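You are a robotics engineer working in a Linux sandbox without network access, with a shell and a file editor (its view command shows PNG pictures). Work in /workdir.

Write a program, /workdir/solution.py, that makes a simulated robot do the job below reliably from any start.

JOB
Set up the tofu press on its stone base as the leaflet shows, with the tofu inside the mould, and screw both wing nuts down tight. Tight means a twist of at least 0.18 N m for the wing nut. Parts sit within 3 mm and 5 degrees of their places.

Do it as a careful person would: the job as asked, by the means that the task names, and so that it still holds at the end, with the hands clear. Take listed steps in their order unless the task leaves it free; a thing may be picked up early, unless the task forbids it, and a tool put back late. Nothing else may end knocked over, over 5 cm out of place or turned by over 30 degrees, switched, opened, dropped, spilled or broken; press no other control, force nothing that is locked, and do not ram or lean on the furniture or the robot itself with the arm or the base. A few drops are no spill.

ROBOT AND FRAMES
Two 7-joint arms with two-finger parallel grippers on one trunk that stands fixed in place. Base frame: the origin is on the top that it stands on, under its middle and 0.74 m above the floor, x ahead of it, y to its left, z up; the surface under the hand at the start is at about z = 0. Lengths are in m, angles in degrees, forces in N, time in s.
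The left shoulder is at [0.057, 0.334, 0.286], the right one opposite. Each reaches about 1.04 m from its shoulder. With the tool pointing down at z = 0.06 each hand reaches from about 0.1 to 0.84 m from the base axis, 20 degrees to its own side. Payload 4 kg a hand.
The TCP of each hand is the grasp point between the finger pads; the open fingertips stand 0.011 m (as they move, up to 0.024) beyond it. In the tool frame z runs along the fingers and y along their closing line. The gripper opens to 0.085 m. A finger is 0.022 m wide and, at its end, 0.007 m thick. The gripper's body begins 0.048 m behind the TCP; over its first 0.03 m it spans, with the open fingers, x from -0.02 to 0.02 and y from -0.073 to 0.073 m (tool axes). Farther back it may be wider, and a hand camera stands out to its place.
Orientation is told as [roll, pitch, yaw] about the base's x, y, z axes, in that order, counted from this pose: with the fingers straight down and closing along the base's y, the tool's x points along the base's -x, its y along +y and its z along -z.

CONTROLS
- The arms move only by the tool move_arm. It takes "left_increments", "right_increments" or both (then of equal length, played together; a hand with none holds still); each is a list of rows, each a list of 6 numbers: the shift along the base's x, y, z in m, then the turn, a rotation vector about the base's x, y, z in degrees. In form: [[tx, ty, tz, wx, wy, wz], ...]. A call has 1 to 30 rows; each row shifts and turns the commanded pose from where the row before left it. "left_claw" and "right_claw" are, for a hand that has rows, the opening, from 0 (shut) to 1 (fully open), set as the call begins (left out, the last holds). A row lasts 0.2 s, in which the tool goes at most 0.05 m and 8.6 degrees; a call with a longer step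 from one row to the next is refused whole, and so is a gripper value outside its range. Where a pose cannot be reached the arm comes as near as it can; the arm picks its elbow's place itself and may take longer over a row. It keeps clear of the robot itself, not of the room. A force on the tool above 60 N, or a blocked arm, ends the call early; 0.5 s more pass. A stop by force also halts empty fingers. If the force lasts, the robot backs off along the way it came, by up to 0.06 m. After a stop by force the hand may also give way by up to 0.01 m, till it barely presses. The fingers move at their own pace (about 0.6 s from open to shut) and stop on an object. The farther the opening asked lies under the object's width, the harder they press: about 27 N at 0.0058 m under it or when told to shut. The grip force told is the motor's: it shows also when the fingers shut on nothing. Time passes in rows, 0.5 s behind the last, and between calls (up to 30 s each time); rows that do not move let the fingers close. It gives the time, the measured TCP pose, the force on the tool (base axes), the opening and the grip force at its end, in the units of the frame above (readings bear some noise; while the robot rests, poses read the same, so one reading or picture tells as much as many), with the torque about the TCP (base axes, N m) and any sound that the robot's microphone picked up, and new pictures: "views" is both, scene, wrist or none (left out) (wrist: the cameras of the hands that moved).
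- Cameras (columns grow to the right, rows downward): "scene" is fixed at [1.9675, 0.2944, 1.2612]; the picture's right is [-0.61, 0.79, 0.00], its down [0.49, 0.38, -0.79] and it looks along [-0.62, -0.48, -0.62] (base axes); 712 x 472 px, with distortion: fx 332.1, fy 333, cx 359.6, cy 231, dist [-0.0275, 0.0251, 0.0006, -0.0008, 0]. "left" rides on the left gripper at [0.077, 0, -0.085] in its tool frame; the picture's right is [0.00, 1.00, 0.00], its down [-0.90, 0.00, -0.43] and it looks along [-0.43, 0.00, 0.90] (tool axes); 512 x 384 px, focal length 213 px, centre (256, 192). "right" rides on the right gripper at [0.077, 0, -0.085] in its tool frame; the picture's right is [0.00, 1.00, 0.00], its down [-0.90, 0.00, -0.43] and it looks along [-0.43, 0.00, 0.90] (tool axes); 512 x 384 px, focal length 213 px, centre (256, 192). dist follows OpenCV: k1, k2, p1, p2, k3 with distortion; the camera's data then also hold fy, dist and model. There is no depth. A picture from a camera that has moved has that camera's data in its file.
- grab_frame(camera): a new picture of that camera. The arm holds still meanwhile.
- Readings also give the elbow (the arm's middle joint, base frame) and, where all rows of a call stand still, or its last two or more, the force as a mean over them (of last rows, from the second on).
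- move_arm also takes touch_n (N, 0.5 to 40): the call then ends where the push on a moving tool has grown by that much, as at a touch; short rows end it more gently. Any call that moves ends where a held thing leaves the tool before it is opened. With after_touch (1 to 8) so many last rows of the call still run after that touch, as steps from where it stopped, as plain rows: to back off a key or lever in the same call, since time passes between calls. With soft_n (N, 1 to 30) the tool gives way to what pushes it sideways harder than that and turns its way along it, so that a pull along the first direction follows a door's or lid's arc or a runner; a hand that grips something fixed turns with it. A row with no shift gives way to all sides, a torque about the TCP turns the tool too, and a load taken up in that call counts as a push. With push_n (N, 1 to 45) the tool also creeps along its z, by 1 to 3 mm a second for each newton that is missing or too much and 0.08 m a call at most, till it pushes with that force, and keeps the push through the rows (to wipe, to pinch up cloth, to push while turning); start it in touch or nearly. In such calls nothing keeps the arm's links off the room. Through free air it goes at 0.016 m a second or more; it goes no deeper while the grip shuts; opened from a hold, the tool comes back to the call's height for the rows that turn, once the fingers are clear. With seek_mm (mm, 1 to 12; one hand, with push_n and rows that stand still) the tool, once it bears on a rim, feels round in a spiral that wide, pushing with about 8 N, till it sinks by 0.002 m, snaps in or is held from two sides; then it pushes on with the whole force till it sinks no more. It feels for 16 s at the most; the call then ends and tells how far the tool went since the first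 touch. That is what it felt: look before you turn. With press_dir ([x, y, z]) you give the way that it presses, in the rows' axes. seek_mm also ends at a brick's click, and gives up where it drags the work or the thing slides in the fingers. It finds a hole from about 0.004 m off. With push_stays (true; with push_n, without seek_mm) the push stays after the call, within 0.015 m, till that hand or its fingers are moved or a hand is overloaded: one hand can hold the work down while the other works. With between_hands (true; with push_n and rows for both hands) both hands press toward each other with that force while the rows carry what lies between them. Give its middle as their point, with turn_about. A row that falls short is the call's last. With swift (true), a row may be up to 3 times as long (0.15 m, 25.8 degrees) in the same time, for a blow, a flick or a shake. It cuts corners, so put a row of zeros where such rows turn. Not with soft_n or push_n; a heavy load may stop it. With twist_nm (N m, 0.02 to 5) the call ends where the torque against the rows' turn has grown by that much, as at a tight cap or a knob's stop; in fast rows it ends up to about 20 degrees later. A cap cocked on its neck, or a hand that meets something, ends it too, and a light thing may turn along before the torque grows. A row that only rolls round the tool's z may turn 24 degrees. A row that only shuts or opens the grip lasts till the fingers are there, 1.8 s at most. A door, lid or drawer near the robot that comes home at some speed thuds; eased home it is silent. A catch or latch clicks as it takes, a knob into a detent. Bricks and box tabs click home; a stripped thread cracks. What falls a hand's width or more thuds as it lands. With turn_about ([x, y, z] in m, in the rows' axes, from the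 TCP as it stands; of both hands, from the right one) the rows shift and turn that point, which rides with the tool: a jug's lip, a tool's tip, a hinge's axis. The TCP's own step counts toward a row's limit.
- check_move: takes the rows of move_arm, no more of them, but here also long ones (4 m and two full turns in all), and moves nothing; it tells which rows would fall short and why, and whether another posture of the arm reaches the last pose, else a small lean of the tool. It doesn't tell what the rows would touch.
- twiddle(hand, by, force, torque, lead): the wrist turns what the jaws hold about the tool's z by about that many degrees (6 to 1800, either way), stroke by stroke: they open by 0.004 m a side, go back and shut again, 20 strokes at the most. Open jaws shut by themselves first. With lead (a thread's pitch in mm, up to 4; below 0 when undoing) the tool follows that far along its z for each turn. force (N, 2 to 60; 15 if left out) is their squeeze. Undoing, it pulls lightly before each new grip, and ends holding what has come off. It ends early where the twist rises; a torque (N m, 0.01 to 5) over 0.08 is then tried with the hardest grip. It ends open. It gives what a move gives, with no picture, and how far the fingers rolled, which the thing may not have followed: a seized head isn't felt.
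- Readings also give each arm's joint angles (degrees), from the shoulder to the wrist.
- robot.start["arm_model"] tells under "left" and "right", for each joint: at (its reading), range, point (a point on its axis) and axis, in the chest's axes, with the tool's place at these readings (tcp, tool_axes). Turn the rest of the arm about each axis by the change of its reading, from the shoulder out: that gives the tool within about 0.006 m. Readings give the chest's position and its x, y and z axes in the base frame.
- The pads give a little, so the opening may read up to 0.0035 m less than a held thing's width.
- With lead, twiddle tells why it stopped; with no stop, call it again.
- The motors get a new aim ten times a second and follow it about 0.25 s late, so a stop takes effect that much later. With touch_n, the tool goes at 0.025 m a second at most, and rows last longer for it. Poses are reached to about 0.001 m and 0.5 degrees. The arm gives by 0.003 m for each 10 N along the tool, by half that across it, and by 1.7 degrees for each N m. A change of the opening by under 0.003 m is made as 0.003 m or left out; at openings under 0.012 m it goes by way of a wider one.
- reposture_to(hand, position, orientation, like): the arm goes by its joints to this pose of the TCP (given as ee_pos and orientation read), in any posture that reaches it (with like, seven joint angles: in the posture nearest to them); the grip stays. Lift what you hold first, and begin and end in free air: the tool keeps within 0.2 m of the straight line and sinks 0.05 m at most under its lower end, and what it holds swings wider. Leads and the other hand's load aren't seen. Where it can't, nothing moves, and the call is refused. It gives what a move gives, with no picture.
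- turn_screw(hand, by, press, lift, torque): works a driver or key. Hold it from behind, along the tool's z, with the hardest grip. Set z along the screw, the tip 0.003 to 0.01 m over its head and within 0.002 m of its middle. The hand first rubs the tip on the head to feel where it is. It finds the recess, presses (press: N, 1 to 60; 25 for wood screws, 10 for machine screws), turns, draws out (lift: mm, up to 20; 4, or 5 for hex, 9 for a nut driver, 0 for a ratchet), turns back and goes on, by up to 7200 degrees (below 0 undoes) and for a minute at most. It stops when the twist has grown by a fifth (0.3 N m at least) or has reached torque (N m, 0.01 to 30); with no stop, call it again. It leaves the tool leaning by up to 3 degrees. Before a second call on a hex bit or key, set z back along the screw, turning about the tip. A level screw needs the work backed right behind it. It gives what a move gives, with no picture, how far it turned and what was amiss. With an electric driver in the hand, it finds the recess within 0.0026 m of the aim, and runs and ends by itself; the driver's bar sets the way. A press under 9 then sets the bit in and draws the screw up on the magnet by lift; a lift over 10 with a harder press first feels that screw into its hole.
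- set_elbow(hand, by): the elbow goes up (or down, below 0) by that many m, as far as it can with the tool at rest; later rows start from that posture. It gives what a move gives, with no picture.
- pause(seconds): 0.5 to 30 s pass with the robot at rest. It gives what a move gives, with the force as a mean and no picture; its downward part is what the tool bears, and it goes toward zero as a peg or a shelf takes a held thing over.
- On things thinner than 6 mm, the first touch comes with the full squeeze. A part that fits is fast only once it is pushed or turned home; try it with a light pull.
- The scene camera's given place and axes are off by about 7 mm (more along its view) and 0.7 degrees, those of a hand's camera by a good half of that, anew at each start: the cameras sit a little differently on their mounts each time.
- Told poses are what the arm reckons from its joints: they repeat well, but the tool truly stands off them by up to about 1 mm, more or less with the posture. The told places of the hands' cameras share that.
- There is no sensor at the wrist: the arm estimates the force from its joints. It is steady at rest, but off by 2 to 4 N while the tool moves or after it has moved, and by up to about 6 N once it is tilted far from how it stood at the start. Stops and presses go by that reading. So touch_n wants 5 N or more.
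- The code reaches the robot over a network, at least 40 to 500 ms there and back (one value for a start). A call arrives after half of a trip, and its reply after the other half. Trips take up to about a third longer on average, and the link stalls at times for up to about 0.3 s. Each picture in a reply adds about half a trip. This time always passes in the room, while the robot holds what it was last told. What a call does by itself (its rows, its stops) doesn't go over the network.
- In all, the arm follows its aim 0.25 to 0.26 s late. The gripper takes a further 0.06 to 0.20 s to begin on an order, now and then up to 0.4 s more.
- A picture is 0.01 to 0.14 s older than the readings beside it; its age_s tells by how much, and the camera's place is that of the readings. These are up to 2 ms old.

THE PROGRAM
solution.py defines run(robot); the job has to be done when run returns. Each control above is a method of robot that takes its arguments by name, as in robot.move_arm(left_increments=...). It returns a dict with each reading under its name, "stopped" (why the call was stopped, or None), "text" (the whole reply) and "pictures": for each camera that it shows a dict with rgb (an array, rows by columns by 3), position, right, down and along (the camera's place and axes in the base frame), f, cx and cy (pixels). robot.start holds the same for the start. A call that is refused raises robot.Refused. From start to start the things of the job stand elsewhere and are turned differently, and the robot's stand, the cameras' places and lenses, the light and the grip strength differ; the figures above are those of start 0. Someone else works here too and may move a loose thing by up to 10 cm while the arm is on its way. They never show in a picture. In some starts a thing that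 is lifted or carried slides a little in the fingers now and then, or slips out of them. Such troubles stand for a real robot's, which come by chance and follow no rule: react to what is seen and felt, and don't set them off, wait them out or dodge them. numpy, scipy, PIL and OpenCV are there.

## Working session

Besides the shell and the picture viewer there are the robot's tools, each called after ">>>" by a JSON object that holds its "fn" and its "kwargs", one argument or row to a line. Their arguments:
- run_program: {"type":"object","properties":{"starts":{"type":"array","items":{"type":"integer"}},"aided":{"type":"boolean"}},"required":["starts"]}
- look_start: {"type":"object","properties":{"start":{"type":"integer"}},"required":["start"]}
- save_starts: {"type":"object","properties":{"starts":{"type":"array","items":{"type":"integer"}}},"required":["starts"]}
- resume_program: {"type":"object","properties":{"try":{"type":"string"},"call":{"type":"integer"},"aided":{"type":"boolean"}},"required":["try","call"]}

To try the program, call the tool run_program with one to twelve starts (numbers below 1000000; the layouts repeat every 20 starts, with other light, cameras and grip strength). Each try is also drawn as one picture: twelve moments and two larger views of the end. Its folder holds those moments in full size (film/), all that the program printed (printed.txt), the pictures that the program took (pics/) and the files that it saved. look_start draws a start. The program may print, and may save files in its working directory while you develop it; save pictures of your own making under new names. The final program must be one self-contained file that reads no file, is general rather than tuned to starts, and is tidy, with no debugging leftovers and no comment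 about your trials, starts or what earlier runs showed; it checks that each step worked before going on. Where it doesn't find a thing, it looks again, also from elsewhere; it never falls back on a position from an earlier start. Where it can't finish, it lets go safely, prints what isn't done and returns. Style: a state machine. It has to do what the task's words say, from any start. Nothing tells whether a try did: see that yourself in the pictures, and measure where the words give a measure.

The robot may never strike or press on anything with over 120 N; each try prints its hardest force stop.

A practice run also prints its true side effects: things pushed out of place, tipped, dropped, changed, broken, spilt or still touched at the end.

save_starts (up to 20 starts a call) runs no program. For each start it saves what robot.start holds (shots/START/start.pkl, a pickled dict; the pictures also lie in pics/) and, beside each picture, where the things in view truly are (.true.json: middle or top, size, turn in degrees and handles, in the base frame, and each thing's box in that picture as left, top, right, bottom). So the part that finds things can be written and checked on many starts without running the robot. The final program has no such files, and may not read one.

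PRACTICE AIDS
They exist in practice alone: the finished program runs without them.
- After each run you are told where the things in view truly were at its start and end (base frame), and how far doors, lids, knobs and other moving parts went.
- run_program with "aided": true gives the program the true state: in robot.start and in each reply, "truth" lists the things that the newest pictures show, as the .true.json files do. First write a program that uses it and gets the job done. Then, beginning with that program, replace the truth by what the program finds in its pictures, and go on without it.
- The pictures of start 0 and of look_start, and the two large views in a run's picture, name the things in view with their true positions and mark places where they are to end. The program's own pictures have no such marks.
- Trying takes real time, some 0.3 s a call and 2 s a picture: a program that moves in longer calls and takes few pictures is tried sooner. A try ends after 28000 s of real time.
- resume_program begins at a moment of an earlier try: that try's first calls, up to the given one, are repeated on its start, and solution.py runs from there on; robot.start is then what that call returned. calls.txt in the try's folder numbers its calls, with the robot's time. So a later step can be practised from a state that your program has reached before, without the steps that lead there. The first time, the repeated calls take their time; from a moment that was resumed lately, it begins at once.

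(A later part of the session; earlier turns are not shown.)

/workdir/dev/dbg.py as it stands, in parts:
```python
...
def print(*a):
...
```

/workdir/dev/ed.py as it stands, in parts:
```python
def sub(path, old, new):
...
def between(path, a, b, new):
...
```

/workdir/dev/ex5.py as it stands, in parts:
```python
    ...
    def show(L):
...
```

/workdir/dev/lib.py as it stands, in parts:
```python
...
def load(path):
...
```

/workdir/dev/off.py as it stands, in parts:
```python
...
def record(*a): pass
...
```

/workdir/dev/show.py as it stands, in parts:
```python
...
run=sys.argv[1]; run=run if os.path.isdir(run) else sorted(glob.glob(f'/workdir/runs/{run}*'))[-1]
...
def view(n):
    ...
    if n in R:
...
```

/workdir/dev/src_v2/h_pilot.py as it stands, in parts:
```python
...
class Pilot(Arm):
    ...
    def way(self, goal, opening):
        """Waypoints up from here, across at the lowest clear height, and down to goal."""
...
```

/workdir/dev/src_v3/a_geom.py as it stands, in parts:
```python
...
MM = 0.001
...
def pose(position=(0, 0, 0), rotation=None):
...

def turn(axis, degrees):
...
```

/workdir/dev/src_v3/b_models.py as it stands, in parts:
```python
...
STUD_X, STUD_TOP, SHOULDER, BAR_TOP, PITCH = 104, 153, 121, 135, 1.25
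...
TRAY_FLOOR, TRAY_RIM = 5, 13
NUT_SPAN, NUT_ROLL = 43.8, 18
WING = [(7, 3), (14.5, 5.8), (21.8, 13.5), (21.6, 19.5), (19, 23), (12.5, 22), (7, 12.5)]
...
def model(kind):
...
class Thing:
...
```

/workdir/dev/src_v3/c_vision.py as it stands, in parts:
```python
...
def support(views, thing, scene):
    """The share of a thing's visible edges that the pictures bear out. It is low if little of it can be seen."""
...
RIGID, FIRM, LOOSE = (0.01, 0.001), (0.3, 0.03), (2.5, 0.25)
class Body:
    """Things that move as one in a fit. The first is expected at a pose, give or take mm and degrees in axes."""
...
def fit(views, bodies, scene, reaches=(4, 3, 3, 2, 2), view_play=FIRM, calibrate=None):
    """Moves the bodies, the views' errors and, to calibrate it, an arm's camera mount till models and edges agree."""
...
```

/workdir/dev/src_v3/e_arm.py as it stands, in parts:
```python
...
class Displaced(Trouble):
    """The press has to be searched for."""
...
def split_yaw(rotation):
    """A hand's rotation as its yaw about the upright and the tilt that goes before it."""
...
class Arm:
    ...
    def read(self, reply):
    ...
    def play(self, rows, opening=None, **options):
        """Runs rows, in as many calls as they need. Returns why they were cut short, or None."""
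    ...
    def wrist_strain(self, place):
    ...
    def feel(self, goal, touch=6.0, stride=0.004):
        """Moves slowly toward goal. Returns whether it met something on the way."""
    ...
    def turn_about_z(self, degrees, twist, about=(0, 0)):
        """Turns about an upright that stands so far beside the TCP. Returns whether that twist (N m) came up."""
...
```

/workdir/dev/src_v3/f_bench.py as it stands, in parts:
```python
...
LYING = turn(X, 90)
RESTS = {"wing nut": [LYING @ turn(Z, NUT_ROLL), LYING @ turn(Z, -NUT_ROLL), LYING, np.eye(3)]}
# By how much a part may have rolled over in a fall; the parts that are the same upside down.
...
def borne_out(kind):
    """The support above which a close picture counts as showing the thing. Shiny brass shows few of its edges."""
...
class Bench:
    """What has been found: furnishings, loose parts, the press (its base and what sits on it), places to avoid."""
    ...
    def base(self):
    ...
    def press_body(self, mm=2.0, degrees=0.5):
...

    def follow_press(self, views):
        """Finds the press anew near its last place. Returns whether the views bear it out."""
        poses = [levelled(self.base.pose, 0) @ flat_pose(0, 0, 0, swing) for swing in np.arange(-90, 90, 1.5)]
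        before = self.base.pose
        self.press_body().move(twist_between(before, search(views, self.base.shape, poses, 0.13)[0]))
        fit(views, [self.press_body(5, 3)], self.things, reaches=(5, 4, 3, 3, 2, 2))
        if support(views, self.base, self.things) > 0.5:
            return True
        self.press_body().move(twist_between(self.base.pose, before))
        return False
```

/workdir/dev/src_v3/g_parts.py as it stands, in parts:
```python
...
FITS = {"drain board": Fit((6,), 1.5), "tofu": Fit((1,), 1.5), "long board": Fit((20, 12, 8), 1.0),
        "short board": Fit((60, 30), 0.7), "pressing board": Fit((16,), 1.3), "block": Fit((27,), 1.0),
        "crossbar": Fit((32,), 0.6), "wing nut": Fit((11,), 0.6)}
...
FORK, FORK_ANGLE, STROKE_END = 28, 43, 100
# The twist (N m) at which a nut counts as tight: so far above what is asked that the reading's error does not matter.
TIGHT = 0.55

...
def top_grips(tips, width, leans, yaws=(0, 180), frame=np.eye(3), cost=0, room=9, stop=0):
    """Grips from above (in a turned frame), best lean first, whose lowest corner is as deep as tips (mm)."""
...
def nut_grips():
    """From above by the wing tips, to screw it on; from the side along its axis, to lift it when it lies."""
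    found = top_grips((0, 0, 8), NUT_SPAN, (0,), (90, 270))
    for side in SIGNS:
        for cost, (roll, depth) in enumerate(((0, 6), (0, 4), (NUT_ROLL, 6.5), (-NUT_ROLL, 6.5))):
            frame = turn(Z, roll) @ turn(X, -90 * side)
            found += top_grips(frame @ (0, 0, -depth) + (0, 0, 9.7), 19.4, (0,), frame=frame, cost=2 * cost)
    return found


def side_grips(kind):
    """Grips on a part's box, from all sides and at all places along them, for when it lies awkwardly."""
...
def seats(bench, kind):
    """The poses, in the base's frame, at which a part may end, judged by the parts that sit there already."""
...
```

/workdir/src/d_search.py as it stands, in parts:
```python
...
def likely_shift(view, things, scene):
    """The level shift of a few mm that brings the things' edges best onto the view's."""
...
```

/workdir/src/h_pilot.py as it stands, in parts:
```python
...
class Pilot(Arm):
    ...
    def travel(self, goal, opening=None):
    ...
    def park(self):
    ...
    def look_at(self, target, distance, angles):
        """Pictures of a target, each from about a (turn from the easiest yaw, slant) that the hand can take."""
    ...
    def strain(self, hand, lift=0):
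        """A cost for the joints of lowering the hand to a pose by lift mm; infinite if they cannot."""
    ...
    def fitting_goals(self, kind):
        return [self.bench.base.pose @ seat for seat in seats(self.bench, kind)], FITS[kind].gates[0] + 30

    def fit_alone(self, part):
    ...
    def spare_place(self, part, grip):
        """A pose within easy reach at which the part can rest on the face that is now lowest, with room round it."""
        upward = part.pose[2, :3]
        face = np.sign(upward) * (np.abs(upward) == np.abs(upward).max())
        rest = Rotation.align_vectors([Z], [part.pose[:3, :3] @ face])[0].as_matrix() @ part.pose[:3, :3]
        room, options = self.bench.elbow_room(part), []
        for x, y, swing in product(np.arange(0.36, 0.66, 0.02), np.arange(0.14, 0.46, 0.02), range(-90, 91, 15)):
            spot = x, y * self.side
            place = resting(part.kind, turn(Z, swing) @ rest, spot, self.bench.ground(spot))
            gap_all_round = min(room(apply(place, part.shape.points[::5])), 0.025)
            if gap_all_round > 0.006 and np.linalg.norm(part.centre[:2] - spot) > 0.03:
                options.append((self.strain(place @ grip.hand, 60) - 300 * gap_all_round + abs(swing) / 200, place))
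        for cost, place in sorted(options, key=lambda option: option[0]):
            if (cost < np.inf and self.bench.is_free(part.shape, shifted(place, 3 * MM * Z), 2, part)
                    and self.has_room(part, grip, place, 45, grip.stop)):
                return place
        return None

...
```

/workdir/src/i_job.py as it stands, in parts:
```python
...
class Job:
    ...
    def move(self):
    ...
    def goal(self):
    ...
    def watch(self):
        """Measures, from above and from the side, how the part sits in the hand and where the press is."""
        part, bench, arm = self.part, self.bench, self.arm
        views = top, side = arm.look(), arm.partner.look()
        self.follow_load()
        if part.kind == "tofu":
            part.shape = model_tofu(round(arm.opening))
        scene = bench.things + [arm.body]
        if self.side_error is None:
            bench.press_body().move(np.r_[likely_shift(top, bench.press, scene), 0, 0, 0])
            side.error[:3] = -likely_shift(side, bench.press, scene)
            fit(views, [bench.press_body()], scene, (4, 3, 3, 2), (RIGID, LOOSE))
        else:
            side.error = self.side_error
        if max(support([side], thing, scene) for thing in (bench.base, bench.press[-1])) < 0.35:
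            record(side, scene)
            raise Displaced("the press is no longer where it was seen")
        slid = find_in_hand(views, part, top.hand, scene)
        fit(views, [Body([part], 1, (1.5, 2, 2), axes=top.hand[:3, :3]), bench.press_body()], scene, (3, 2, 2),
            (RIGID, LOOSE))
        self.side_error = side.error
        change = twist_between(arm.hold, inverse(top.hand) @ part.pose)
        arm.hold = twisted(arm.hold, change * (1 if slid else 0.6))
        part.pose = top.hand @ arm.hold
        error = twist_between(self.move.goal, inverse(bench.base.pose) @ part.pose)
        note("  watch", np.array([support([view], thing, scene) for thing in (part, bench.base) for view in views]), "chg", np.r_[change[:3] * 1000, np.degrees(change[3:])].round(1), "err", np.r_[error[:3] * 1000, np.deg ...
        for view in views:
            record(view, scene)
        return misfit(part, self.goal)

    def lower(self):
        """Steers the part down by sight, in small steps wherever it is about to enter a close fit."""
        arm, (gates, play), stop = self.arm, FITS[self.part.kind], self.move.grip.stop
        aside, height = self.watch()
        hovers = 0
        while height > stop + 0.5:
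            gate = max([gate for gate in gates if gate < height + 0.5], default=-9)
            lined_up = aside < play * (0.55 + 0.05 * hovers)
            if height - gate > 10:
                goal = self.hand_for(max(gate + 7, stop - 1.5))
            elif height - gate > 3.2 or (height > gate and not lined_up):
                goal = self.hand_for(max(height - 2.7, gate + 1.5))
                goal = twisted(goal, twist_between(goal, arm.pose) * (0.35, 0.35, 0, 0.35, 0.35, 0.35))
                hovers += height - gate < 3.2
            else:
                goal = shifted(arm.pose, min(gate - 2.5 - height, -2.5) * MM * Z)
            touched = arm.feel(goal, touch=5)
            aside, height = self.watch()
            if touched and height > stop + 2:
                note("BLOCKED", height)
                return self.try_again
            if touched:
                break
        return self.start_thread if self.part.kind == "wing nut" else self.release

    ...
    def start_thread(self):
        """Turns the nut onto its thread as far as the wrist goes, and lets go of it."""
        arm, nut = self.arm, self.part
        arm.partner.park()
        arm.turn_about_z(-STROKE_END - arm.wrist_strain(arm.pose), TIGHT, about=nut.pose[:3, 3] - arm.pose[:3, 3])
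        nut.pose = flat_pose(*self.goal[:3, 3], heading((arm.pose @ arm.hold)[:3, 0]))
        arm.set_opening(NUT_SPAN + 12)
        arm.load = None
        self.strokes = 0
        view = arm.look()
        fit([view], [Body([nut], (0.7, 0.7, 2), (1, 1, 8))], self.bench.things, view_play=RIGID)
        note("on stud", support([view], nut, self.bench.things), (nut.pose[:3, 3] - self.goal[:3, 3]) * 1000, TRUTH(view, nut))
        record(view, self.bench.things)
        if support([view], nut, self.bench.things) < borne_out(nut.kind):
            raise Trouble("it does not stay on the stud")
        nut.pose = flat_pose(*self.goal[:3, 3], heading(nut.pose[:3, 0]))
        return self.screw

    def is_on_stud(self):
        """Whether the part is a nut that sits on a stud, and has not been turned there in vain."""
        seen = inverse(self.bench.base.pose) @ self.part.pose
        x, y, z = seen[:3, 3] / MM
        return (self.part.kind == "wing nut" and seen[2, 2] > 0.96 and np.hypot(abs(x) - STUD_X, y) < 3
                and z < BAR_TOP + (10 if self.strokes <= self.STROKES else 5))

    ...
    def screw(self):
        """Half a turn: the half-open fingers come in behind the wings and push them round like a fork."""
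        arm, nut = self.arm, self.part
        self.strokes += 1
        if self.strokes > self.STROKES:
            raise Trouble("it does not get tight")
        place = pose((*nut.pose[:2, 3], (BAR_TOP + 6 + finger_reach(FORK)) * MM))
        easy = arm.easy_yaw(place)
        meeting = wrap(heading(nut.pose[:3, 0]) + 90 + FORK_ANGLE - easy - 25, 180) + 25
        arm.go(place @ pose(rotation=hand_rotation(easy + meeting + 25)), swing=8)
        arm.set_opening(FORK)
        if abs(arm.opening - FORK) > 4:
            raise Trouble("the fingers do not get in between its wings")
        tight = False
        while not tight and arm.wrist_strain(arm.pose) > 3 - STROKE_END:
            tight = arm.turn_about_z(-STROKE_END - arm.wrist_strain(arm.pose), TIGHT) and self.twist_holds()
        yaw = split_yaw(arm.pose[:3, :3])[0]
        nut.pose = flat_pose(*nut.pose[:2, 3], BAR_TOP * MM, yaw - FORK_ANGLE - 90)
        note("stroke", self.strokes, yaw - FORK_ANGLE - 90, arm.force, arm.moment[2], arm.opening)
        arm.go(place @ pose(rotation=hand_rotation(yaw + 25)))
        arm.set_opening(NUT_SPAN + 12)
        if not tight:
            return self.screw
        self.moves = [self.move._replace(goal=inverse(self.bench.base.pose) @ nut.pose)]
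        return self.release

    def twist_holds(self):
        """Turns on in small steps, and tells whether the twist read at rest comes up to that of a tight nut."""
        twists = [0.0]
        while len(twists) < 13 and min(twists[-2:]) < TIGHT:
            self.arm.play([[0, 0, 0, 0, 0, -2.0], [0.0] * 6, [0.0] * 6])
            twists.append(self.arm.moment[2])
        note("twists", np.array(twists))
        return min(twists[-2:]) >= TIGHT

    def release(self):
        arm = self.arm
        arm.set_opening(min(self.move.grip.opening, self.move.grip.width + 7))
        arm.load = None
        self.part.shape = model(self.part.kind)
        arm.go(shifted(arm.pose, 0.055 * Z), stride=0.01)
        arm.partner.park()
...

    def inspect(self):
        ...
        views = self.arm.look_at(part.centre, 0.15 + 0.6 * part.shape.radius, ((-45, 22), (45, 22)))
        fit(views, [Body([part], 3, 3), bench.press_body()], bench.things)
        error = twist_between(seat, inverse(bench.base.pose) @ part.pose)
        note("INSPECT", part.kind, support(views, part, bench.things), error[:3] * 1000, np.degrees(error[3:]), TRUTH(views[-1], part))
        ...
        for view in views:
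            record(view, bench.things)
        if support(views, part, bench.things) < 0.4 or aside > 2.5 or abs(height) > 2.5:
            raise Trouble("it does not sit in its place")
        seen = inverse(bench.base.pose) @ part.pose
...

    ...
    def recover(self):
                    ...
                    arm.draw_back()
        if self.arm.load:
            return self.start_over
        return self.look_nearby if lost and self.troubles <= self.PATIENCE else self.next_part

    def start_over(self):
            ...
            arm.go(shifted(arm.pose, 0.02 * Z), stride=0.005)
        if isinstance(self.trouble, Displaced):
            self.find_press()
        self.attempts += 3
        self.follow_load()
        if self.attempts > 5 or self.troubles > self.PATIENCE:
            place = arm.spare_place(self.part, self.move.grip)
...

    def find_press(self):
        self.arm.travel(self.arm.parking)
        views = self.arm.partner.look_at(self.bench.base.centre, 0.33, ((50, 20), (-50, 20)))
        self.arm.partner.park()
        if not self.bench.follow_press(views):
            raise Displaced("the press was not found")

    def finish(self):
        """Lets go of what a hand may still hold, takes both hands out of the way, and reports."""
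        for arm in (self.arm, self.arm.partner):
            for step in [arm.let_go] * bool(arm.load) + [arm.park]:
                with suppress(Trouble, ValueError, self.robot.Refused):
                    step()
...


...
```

>>> {"fn": "resume_program", "kwargs": {
  "try": "030_start3",
  "call": 879,
  "aided": true
}}

```text
start 3: the program ran to its end; ended at 1335 s after 68 calls; force stops 0; side effects: tofu nut1 is still touched; picture: runs/031_start3/film.png
truly, at the start (base frame, m): stone press base middle [0.524, 0.03, 0.076], turned 96.0 degrees; drain board middle [0.606, -0.285, 0.019], turned 87.0 degrees; block of tofu middle [0.491, -0.329, 0.023], turned 87.0 degrees; pressing board middle [0.411, -0.325, 0.024], turned 87.0 degrees; round pressure block middle [0.502, -0.188, 0.023], turned -48.0 degrees; press crossbar middle [0.525, 0.4, 0.02], turned -180.0 degrees; long mould board middle [0.54, 0.28, 0.035], turned 90.0 degrees; short mould board middle [0.64, 0.28, 0.035], turned 90.0 degrees; long mould board middle [0.49, 0.28, 0.035], turned 90.0 degrees; short mould board middle [0.59, 0.28, 0.035], turned 90.0 degrees; wing nut middle [0.427, -0.223, 0.014], turned -101.0 degrees; wing nut middle [0.416, 0.238, 0.014], turned 10.0 degrees; mould board tray middle [0.525, 0.315, 0.009], turned 90.0 degrees; tofu press leaflet middle [0.24, 0.02, 0.133], turned 90.0 degrees; tofu tray middle [0.526, -0.281, 0.007], turned 87.0 degrees
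truly, at the end (base frame, m): stone press base middle [0.523, 0.03, 0.076], turned 96.0 degrees; drain board middle [0.524, 0.031, 0.036], turned 96.0 degrees; block of tofu middle [0.524, 0.032, 0.056], turned 96.0 degrees; pressing board middle [0.523, 0.032, 0.093], turned 96.0 degrees; round pressure block middle [0.523, 0.031, 0.102], turned -72.0 degrees; press crossbar middle [0.523, 0.031, 0.128], turned 96.0 degrees; long mould board middle [0.489, 0.027, 0.06], turned 96.0 degrees; short mould board middle [0.518, 0.087, 0.06], turned -173.0 degrees; long mould board middle [0.557, 0.036, 0.06], turned 96.0 degrees; short mould board middle [0.529, -0.023, 0.06], turned -173.0 degrees; wing nut middle [0.426, -0.225, 0.014], turned -101.0 degrees; wing nut middle [0.535, -0.073, 0.146], turned -58.0 degrees; tofu tray middle [0.526, -0.281, 0.007], turned 87.0 degrees; tofu press leaflet middle [0.24, 0.02, 0.133], turned 90.0 degrees; patchwork cloth middle [0.321, 0.583, 0.024], its own corners [[0.318, 0.595, 0.006], [0.35, 0.699, 0.006], [0.291, 0.546, 0.031], [0.352, 0.53, 0.014]], 15% lying open; flat bamboo basket middle [0.345, 0.595, 0.018], turned 90.0 degrees
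```

```bash
cd /workdir && cat runs/031_start3/out.txt | cut -c1-420; cat runs/031_start3/printed.txt | tail -3 | cut -c1-300
```

```text
  5.0   4.9 M-0.40 o28.1 s 0 F[1 0 0] nut -26.0 base 96.0 [0.523, 0.03] 
 10.0   9.9 M-0.10 o28.1 s 0 F[1 0 0] nut -26.0 base 96.0 [0.523, 0.03] 
 15.0  14.8 M 0.04 o28.1 s 0 F[ 0  0 -1] nut -26.0 base 96.0 [0.523, 0.03] 
 20.0  19.8 M-0.21 o28.1 s 0 F[0 0 0] nut -26.0 base 96.0 [0.523, 0.03] 
 21.5  21.3 M-0.22 o28.1 s 0 F[1 1 0] nut -26.0 base 96.0 [0.523, 0.03] 
 23.0  23.1 M-0.33 o28.1 s 0 F[1 0 0] nut -26.0 base 96.0 [0.523, 0.03] 
 24.5  24.4 M-0.06 o28.1 s 0 F[0 0 0] nut -26.0 base 96.0 [0.523, 0.03] 
 26.0  25.6 M-0.14 o28.8 s 1 F[1 0 0] nut -26.0 base 96.0 [0.523, 0.03] 
 27.5  27.0 M 0.05 o29.3 s 2 F[2 1 0] nut -26.0 base 96.0 [0.523, 0.03] 
 29.0  28.8 M 0.00 o29.3 s 1 F[0 1 0] nut -29.0 base 96.0 [0.523, 0.03] 
 30.5  30.7 M-0.08 o27.6 s 0 F[0 1 0] nut -34.0 base 96.0 [0.523, 0.03] 
 32.0  32.0 M-0.13 o27.6 s 0 F[0 1 0] nut -34.0 base 96.0 [0.523, 0.03] 
 33.5  33.3 M-0.17 o28.3 s 2 F[1 2 0] nut -34.0 base 96.0 [0.523, 0.03] 
 35.0  34.5 M 0.01 o29.3 s 3 F[0 0 0] nut -34.0 base 96.0 [0.523, 0.03] 
 36.5  35.7 M-0.28 o30.0 s 0 F[2 1 0] nut -38.0 base 96.0 [0.523, 0.03] 
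 38.0  37.7 M-0.14 o28.3 s 2 F[0 1 0] nut -38.0 base 96.0 [0.523, 0.03] 
 39.5  39.0 M 0.00 o29.3 s 4 F[1 2 0] nut -38.0 base 96.0 [0.523, 0.03] 
 41.0  40.0 M 0.55 o29.3 s16 F[1 0 0] nut -39.0 base 96.0 [0.523, 0.03] 
 42.5  42.6 M 0.11 o29.5 s 3 F[2 1 0] nut -42.0 base 96.0 [0.523, 0.03] STOP
 44.0  43.5 M 0.33 o29.5 s 3 F[2 1 0] nut -42.0 base 96.0 [0.523, 0.03] STOP
 45.5  44.6 M 0.09 o30.4 s 6 F[1 1 0] nut -43.0 base 96.0 [0.523, 0.03] STOP
 47.0  45.9 M 0.13 o30.0 s 5 F[ 1  1 -1] nut -44.0 base 96.0 [0.523, 0.03] STOP
 48.5  47.3 M-0.12 o30.4 s 8 F[2 0 0] nut -45.0 base 96.0 [0.523, 0.03] STOP
 50.0  48.3 M 0.43 o30.0 s16 F[1 1 0] nut -46.0 base 96.0 [0.523, 0.03] STOP
 51.5  49.5 M 0.16 o31.2 s10 F[0 0 0] nut -47.0 base 96.0 [0.523, 0.03] STOP
 53.0  49.3 M 0.72 o30.0 s18 F[2 0 0] nut -47.0 base 96.0 [0.523, 0.03] 
 54.5  50.7 M 0.73 o30.0 s18 F[2 0 0] nut -49.0 base 96.0 [0.523, 0.03] 
 56.0  52.0 M 1.02 o30.0 s18 F[2 0 0] nut -50.0 base 96.0 [0.523, 0.03] 
 57.5  53.7 M 0.84 o30.0 s18 F[2 0 0] nut -51.0 base 96.0 [0.523, 0.03] 
 59.0  54.9 M 0.98 o30.0 s18 F[1 1 0] nut -52.0 base 96.0 [0.523, 0.03] 
 60.5  56.6 M 0.72 o30.4 s19 F[2 1 0] nut -54.0 base 96.0 [0.523, 0.03] 
 62.0  57.9 M 0.82 o30.4 s19 F[2 0 0] nut -55.0 base 96.0 [0.523, 0.03] 
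 63.5  59.4 M 0.79 o30.4 s20 F[2 0 0] nut -57.0 base 96.0 [0.523, 0.03] 
 65.0  60.9 M 1.06 o30.7 s21 F[1 1 0] nut -58.0 base 96.0 [0.523, 0.03] 
{'name': 'wing nut', 'centre': [0.535, -0.073, 0.146], 'size': [0.044, 0.018, 0.023], 'yaw': -58.0, 'tilt': 0, 'foot_top_z': [0.134, 0.158]}
```

```bash
cd /workdir; ./n 030_start11 775 875 "$(cat X)|stray|stroke|slides" | cut -c1-150 | head -24; echo; ./n 030_start10 715 745 "$(cat X)|stray|stroke|slides|watch" | cut -c1-150; echo;  ./n 030_start8 760 903 "next_part|recover|examine w|stray|stroke|slides|watch" | cut -c1-120 | head -44
```

```text
 775 twists [0. 0.01 -0.13 0.75 0.38 0.5 0.17 0.82 0.84]
 776 stop: stopped in row 4 (right hand): the held thing left the tool; the commanded pose is now the measured one
 786 INSPECT wing nut 0.51 [-0.24 -0.11 -3.02] [0.26 0.39 0.89] T[-1 0 3]/0
 786 PRINT wing nut: it does not sit in its place
 794 examine 0.48 [414.79 7.83 144.63] [-0.01 -0.01 1.] T[0 0 1]/0
 794 return_to_nut wing nut
 799 stop: stopped in row 11 (left hand): the torque grew by the amount asked; the commanded pose is now the measured one
 800 stop: stopped in row 3 (left hand): the held thing left the tool; the commanded pose is now the measured one
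 801 twists [0. 0.68 0.94]
 802 stop: stopped in row 4 (left hand): the held thing left the tool; the commanded pose is now the measured one
 812 INSPECT wing nut 0.47 [0.92 -0.85 -1.9] [-0.15 -0.23 0.67] T[0 0 1]/0
 820 examine 0.67 [362.47 -147.43 12.31] [0.33 0.94 0.01] T[-1 1 2]/90
 820 plan [('right', 'pass on', 2, 56, [517, -267, 101]), ('left', 'fit', 0, 50, [586, 125, 141])]
 827 pick 0.82 [-0.06 0.28 0.18] 18.80 28.00 [0.4 0.1 0.6] T[0 1 2]/90
 831 take_over wing nut
 838 pick 0.44 [0.43 0.23 0.58] 43.60 27.30 [-2. 0.7 -1.2] T[1 1 1]/45
 848 spot [510 -4 309] [0.37 0.65 -0.66] 2.39
 850 PRINT wing nut: the press is no longer where it was seen
 850 start_over wing nut
 869 spot [512 -6 309] [0.37 0.65 -0.66] 2.39
 871 PRINT wing nut: the press is no longer where it was seen
 871 start_over wing nut

 715 INSPECT wing nut 0.50 [-0.63 0.65 -1.79] [-0.18 -0.85 2.02] T[1 0 2]/0
 721 examine 0.65 [299.35 -315.88 8.85] [0.01 1. 0.] T[2 0 0]/90
 721 plan [('left', 'pass on', 0, 35, [438, 264, 99]), ('right', 'fit', 0, 23, [639, 13, 140])]
 724 check: left hand would fall short: row 3, 4 (row 3: joint 6 at its end (1 is at the shoulder); short by 0.093 m and 10.0 degrees; another posture
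 725 check: left hand would fall short: row 4, 5 (row 4: joint 6 at its end (1 is at the shoulder); short by 0.115 m and 14.0 degrees; another posture
 726 check: left hand would fall short: row 5, 6 (row 5: joint 6 at its end (1 is at the shoulder); short by 0.113 m and 4.0 degrees; another posture 
 726 RISE left [-60.5 13.8 -48.6 96.9 10.8 74.2 99.6]
 728 check: left hand would fall short: row 3, 4 (row 3: joint 6 at its end (1 is at the shoulder); short by 0.093 m and 10.0 degrees; another posture
 729 check: left hand would fall short: row 4, 5 (row 4: joint 6 at its end (1 is at the shoulder); short by 0.113 m and 14.0 degrees; another posture
 730 check: left hand would fall short: row 5, 6 (row 5: joint 6 at its end (1 is at the shoulder); short by 0.113 m and 4.0 degrees; another posture 
 730 UNTANGLE left [-60.4 11.5 -48.1 87.8 8.6 84.6 101.9]
 730 RISE left [-60.4 11.5 -48.1 87.8 8.6 84.6 101.9]
 733 check: left hand would fall short: row 3, 4 (row 3: joint 6 at its end (1 is at the shoulder); short by 0.093 m and 10.0 degrees; another posture
 734 check: left hand would fall short: row 4, 5 (row 4: joint 6 at its end (1 is at the shoulder); short by 0.113 m and 14.0 degrees; another posture
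 735 check: left hand would fall short: row 5, 6 (row 5: joint 6 at its end (1 is at the shoulder); short by 0.112 m and 4.0 degrees; another posture 
 735 PRINT wing nut: the left arm finds no way to its goal
 741 examine 0.65 [299.5 -316.14 8.93] [0.03 1. -0.] T[2 0 0]/90
 741 plan [('right', 'pass on', 0, 41, [440, -264, 99]), ('left', 'fit', 0, 29, [639, 13, 140])]

 762 INSPECT wing nut 0.50 [-0.85 0.63 -1.14] [0.17 -0.39 -0.65] T[0 -2 1]/0
 768 examine 0.62 [335.31 -335.58 7.63] [-0.03 1. 0.01] T[0 -1 1]/90
 768 plan wing nut
 768 plan [('right', 'put down', 0, 73, [505, -409, 13])]
 768 pick wing nut
 775 pick 0.62 [-0.3 -0.27 0.41] 19.20 44.80 [-0.1 -0.6 0.1] T[0 -2 1]/90
 777 carry wing nut
 779 put_down wing nut
 780 release wing nut
 788 examine 0.63 [504.49 -423.19 13.69] [-0.29 0.96 -0.04] T[-1 -2 0]/90
 788 plan wing nut
 788 plan [('right', 'put down', 4, 82, [641, -408, 13])]
 788 pick wing nut
 795 pick 0.68 [0.41 0.56 -0.14] 20.80 44.90 [-0.6 -1.2 0.6] T[-1 -2 0]/90
 797 carry wing nut
 799 put_down wing nut
 800 release wing nut
 808 examine 0.57 [636.72 -418.72 13.53] [0.33 0.94 0.01] T[-1 -2 0]/90
 808 plan wing nut
 808 plan [('right', 'put down', 0, 76, [500, -328, 13])]
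 808 pick wing nut
 815 pick 0.58 [0.68 0.25 0.72] 19.20 44.20 [-1. 0.1 0.6] T[-1 -2 0]/90
 817 carry wing nut
 819 put_down wing nut
 820 release wing nut
 828 examine 0.70 [499.36 -340.93 13.12] [-0.33 0.95 -0.] T[0 -2 1]/90
 828 plan wing nut
 828 plan [('right', 'put down', 0, 77, [500, -288, 13])]
 828 pick wing nut
 835 pick 0.63 [0.27 0.36 0.53] 19.20 45.10 [-0.2 0.4 1.9] T[0 -2 1]/90
 837 carry wing nut
 839 put_down wing nut
 840 release wing nut
 848 examine 0.60 [496.22 -302.6 13.07] [0.29 0.96 0.] T[0 -2 1]/90
 848 plan wing nut
 848 nudge wing nut
 860 examine 0.39 [509.49 -339.87 10.43] [-0.19 0.98 -0.1] T[0 -2 3]/122
 860 PRINT wing nut: it is not where it was seen
 860 look_nearby wing nut
 875 examine 0.67 [509.6 -340.56 12.98] [0.04 0.86 -0.51] T[-1 -1 0]/122
 875 plan wing nut
 875 nudge wing nut
 887 examine 0.32 [545.54 -350.39 16.78] [-0.31 0.95 0.] T[-1 0 -4]/122
 887 PRINT wing nut: it is not where it was seen
```

```bash
cd /workdir && cat > dev/w2.py <<'EOF'
# offline: support of the press in side views, at its place and displaced
import sys; RUN=sys.argv[1]; sys.argv=['x',RUN+'_start0']
exec(open('/workdir/dev/show.py').read())
def note(*a): pass
from multiprocessing import Pool
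def one(run):
    global P,R
    P,R=pickle.load(open(run+'/log.pkl','rb')); R={r['n']:r for r in R}; out=[]; rng=np.random.default_rng(1)
    N=[int(l.split()[0]) for l in open(run+'/notes.txt') if ' spot ' in l]
    for n0 in N:
        n=n0+2
        if n not in R or (run.endswith('t3') and n>900): continue
        row=[]
        for d in (0,12,30):
            side,things=view(n); top,_=view(n-1); hand=Thing('hand',top.told,top.hand_shape)
            b=[t for t in things if t.kind=='base'][0]
            part=min([t for t in things if t.kind in FITS],key=lambda t:np.linalg.norm(t.centre-top.told[:3,3]))
            press=[b]+[t for t in things if t.kind in FITS and np.linalg.norm(t.pose[:2,3]-b.pose[:2,3])<0.11 and t is not part]
            scene=things+[hand]; B=Bench(); B.press=press; side.error=np.zeros(6); top.error=np.zeros(6)
            B.press_body().move(np.r_[b.pose[:3,:3]@turn(Z,rng.choice([0,90,180,270,45,200]))@X*d*MM,0,0,0])
            B.press_body().move(np.r_[likely_shift(top,press,scene),0,0,0]); side.error[:3]=-likely_shift(side,press,scene)
            fit([top,side],[B.press_body()],scene,(4,3,3,2),(RIGID,LOOSE))
            S=[support([side],t,scene) for t in press]; T=[support([top],t,scene) for t in press]; A=[support([top,side],t,scene) for t in press]
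            row.append((max(S[0],S[-1]),np.mean(sorted(S)[-3:]),np.mean(sorted(A)[-3:]),max(A)))
        out.append((run[-7:],n,part.kind,np.array(row)))
    return out
with Pool(2) as p: O=sum(p.map(one,sorted(glob.glob(f'/workdir/runs/{RUN}_*')),1),[])
A=np.array([o[3] for o in O]); print(len(A)); print(np.percentile(A[:,0],[0,3,10,50],axis=0)); print(np.percentile(A[:,1],[50,90,97,100],axis=0)); print(np.percentile(A[:,2],[50,90,97,100],axis=0))
for o in O:
    if o[3][0,2]<0.56: print(*o[:3],o[3][0])
EOF
time OMP_NUM_THREADS=1 OPENBLAS_NUM_THREADS=1 python dev/w2.py 030 | cut -c1-150 | head -40
```

```text
103
[[0.29 0.46 0.66 0.66]
 [0.59 0.52 0.7  0.73]
 [0.7  0.64 0.72 0.75]
 [0.77 0.76 0.79 0.82]]
[[0.44 0.45 0.48 0.54]
 [0.8  0.76 0.66 0.73]
 [0.84 0.82 0.71 0.8 ]
 [0.89 0.83 0.77 0.88]]
[[0.33 0.32 0.35 0.39]
 [0.45 0.41 0.45 0.55]
 [0.5  0.47 0.49 0.71]
 [0.65 0.56 0.57 0.8 ]]
real	1m15.654s
user	2m15.258s
sys	0m3.415s
```

```bash
cd /workdir && cat > /tmp/e1.py <<'EOF'
exec(open('dev/ed.py').read())
H='src/h_pilot.py'; J='src/i_job.py'; F='src/f_bench.py'; G='src/g_parts.py'; B='src/b_models.py'
sub(B,'NUT_SPAN, NUT_ROLL = 43.8, 18','NUT_SPAN, NUT_ROLL, NUT_PITCH = 43.8, 18, 122')
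sub(F,'LYING, np.eye(3)]}','LYING, turn(X, NUT_PITCH), np.eye(3)]}')
sub(F,'''    def follow_press(self, views):''','''    def shows_press(self, views, scene):
        """Whether the views bear out the press at its place, by the three of its parts that they show best."""
        return np.mean(sorted(support(views, thing, scene) for thing in self.press)[-3:]) > 0.52

    def follow_press(self, views):''')
sub(F,'if support(views, self.base, self.things) > 0.5:','if self.shows_press(views, self.things):')
sub(G,'''    """From above by the wing tips, to screw it on; from the side along its axis, to lift it when it lies."""''',
'''    """From above by the wing tips, to screw it on; along its axis when it lies; by the tips when it rests on them."""''')
sub(G,'''frame=frame, cost=2 * cost)
    return found''','''frame=frame, cost=2 * cost)
        frame = turn(X, -NUT_PITCH * side)
        floor = (model("wing nut").corners @ frame[:, 2]).min() / MM
        found += top_grips(16.5 * Z + frame[:, 2] * (floor + 1.6 - 16.5 * frame[2, 2]), NUT_SPAN, (0,), (90, 270), frame, 9)
    return found''')
sub(G,'''# The twist (N m) at which a nut counts as tight: so far above what is asked that the reading's error does not matter.
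TIGHT = 0.55''','''# A nut counts as tight at this twist (N m), far above what is asked, with its wings prying at the fingers so hard (N).
TIGHT, PRYING = 0.45, 10''')
sub(H,'''        return [self.bench.base.pose @ seat for seat in seats(self.bench, kind)], FITS[kind].gates[0] + 30
''','''        """The seats that this arm may aim at, and from how high. Of two studs it leaves its partner the easier."""
        goals = [self.bench.base.pose @ seat for seat in seats(self.bench, kind)]
        if kind == "wing nut":
            studs = np.array([goal[:3, 3] for goal in goals])
            reaches = np.maximum(np.linalg.norm(studs - self.shoulder, axis=1),
                                 np.linalg.norm(studs[::-1] - self.partner.shoulder, axis=1))
            goals = [goal for goal, reach in zip(goals, reaches) if reach < reaches.min() + 0.01]
        return goals, FITS[kind].gates[0] + 30
''')
sub(H,'''        """A pose within easy reach at which the part can rest on the face that is now lowest, with room round it."""''',
'''        """A pose with room round it, in both arms' reach if may be, where the part can rest on its lowest face."""''')
sub(H,'''                options.append((self.strain(place @ grip.hand, 60) - 300 * gap_all_round + abs(swing) / 200, place))
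''','''                far = max(np.linalg.norm(spot - self.partner.shoulder[:2]) - 0.62, 0)
                cost = self.strain(place @ grip.hand, 60) + 100 * far - 300 * gap_all_round + abs(swing) / 200
                options.append((cost, place))
''')
sub(H,'np.arange(0.14, 0.46, 0.02), range(-90, 91, 15)','np.arange(0.08, 0.46, 0.02), range(-90, 91, 15)')
sub(J,'''        if max(support([side], thing, scene) for thing in (bench.base, bench.press[-1])) < 0.35:
            record(side, scene)
''','''        if not bench.shows_press(views, scene):
            record(side, scene)
            record(top, scene)
''')
sub(J,'''            touched = arm.feel(goal, touch=5)
''','''            touched = arm.feel(goal, touch=5 + 2 * self.attempts * (height < gates[-1] - 3))
''')
sub(J,'if support([view], nut, self.bench.things) < borne_out(nut.kind):','if support([view], nut, self.bench.things) < borne_out(nut.kind) - 0.12:')
sub(J,'np.hypot(abs(x) - STUD_X, y) < 3\n','np.hypot(abs(x) - STUD_X, y) < 25\n')
sub(J,'and z < BAR_TOP + (10 if self.strokes <= self.STROKES else 5))','and -8 < z - BAR_TOP < (10 if self.strokes <= self.STROKES else 5))')
between(J,'        tight = False\n        while not tight','        yaw = split_yaw(arm.pose[:3, :3])[0]','''        tight = self.push_round()
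''')
between(J,'    def twist_holds(self):','    def release(self):','''    def push_round(self):
        """Turns to the stroke's end, in small steps while the nut resists. Returns whether it read as tight twice."""
        arm, slow_steps, proofs = self.arm, 0, 0
        for _ in range(120):
            rest = STROKE_END + arm.wrist_strain(arm.pose)
            if proofs == 2 or rest < 3:
                break
            if not slow_steps:
                slow_steps = 12 * arm.turn_about_z(-rest, TIGHT + 0.05)
                continue
            arm.play([[0, 0, 0, 0, 0, -2.0], [0.0] * 6, [0.0] * 6])
            note("twists", arm.moment[2], arm.squeeze)
            proofs += arm.moment[2] >= TIGHT and arm.squeeze >= PRYING
            slow_steps = 12 if arm.squeeze > PRYING / 2 else slow_steps - 1
        return proofs == 2

''')
sub(J,'-STROKE_END - arm.wrist_strain(arm.pose), TIGHT, about=','-STROKE_END - arm.wrist_strain(arm.pose), TIGHT + 0.1, about=')
sub(J,'''        fit(views, [Body([part], 3, 3), bench.press_body()], bench.things)
        error =''','''        Body(bench.press + [part], 1, 1).move(np.r_[likely_shift(views[0], bench.press, bench.things), 0, 0, 0])
        fit(views, [Body([part], 3, 3), bench.press_body()], bench.things)
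        error =''')
sub(J,'''        if support(views, part, bench.things) < 0.4 or aside > 2.5 or abs(height) > 2.5:
''','''        if not bench.shows_press(views, bench.things):
            raise Displaced("the press is no longer where it was seen")
        if support(views, part, bench.things) < borne_out(part.kind) - 0.1 or aside > 2.5 or not -4.5 < height < 2.5:
''')
sub(J,'''        if self.arm.load:
            return self.start_over
''','''        if isinstance(self.trouble, Displaced):
            return self.find_press
        if self.arm.load:
            return self.start_over
''')
sub(J,'''        if isinstance(self.trouble, Displaced):
            self.find_press()
''','')
between(J,'    def find_press(self):','    def finish(self):','''    def find_press(self):
        """Looks for the press with a free hand, while the other keeps out of the way."""
        holder, seeker = self.arm, self.arm.partner
        seeker.park()
        holder.travel(holder.parking)
        views = seeker.look_at(self.bench.base.centre, 0.33, ((50, 20), (-50, 20)))
        if not self.bench.follow_press(views):
            raise Displaced("the press was not found")
        seeker.park()
        return self.carry if holder.load else self.next_part

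''')
EOF
python /tmp/e1.py; grep -ah "INSPECT" runs/030_*/notes.txt | sed -E 's/ +/ /g; s/^ //' | awk '{k=$3; for(i=4;i<=6;i++) if($i ~ /^0\.[0-9]+$/){v=$i; break}; if(!(k in m)||v<m[k])m[k]=v; s[k]+=v; n[k]++} END{for(k in m) print k,m[k],s[k]/n[k]}'; grep -ah "on stud" runs/030_*/notes.txt | sed -E 's/ +/ /g'; ./build.sh dbg
```

```text
crossbar 0.75 0.821667
drain 0.78 0.816667
block 0.83 0.868333
wing 0.43 0.502
short 0.82 0.852667
long 0.65 0.745417
pressing 0.79 0.832857
tofu 0.66 0.8025
 609 on stud 0.65 [-0.17 0.02 0.02] T[1 0 0]/0
 793 on stud 0.61 [-0.15 -0.02 -0.44] T[1 1 1]/0
 681 on stud 0.59 [ 0.33 -0.43 0.56] T[-1 1 0]/0
 939 on stud 0.59 [-0.34 0.36 -0.27] T[1 2 1]/0
 673 on stud 0.66 [-0.05 0.23 0.54] T[0 1 0]/0
 846 on stud 0.57 [-0.33 0.75 0.42] T[0 1 0]/0
 795 on stud 0.46 [ 0.66 -0.2 -1.22] T[-1 1 1]/0
1071 on stud 0.12 [-0.15 -0.13 -0.87] T[ 7 88 -138]/90
 662 on stud 0.64 [-0.02 -0.22 -0.44] T[-1 -1 1]/0
 699 on stud 0.72 [-0.03 -0.28 -0.26] T[0 0 0]/0
 896 on stud 0.64 [-0.16 0.31 -0.21] T[0 0 0]/0
```

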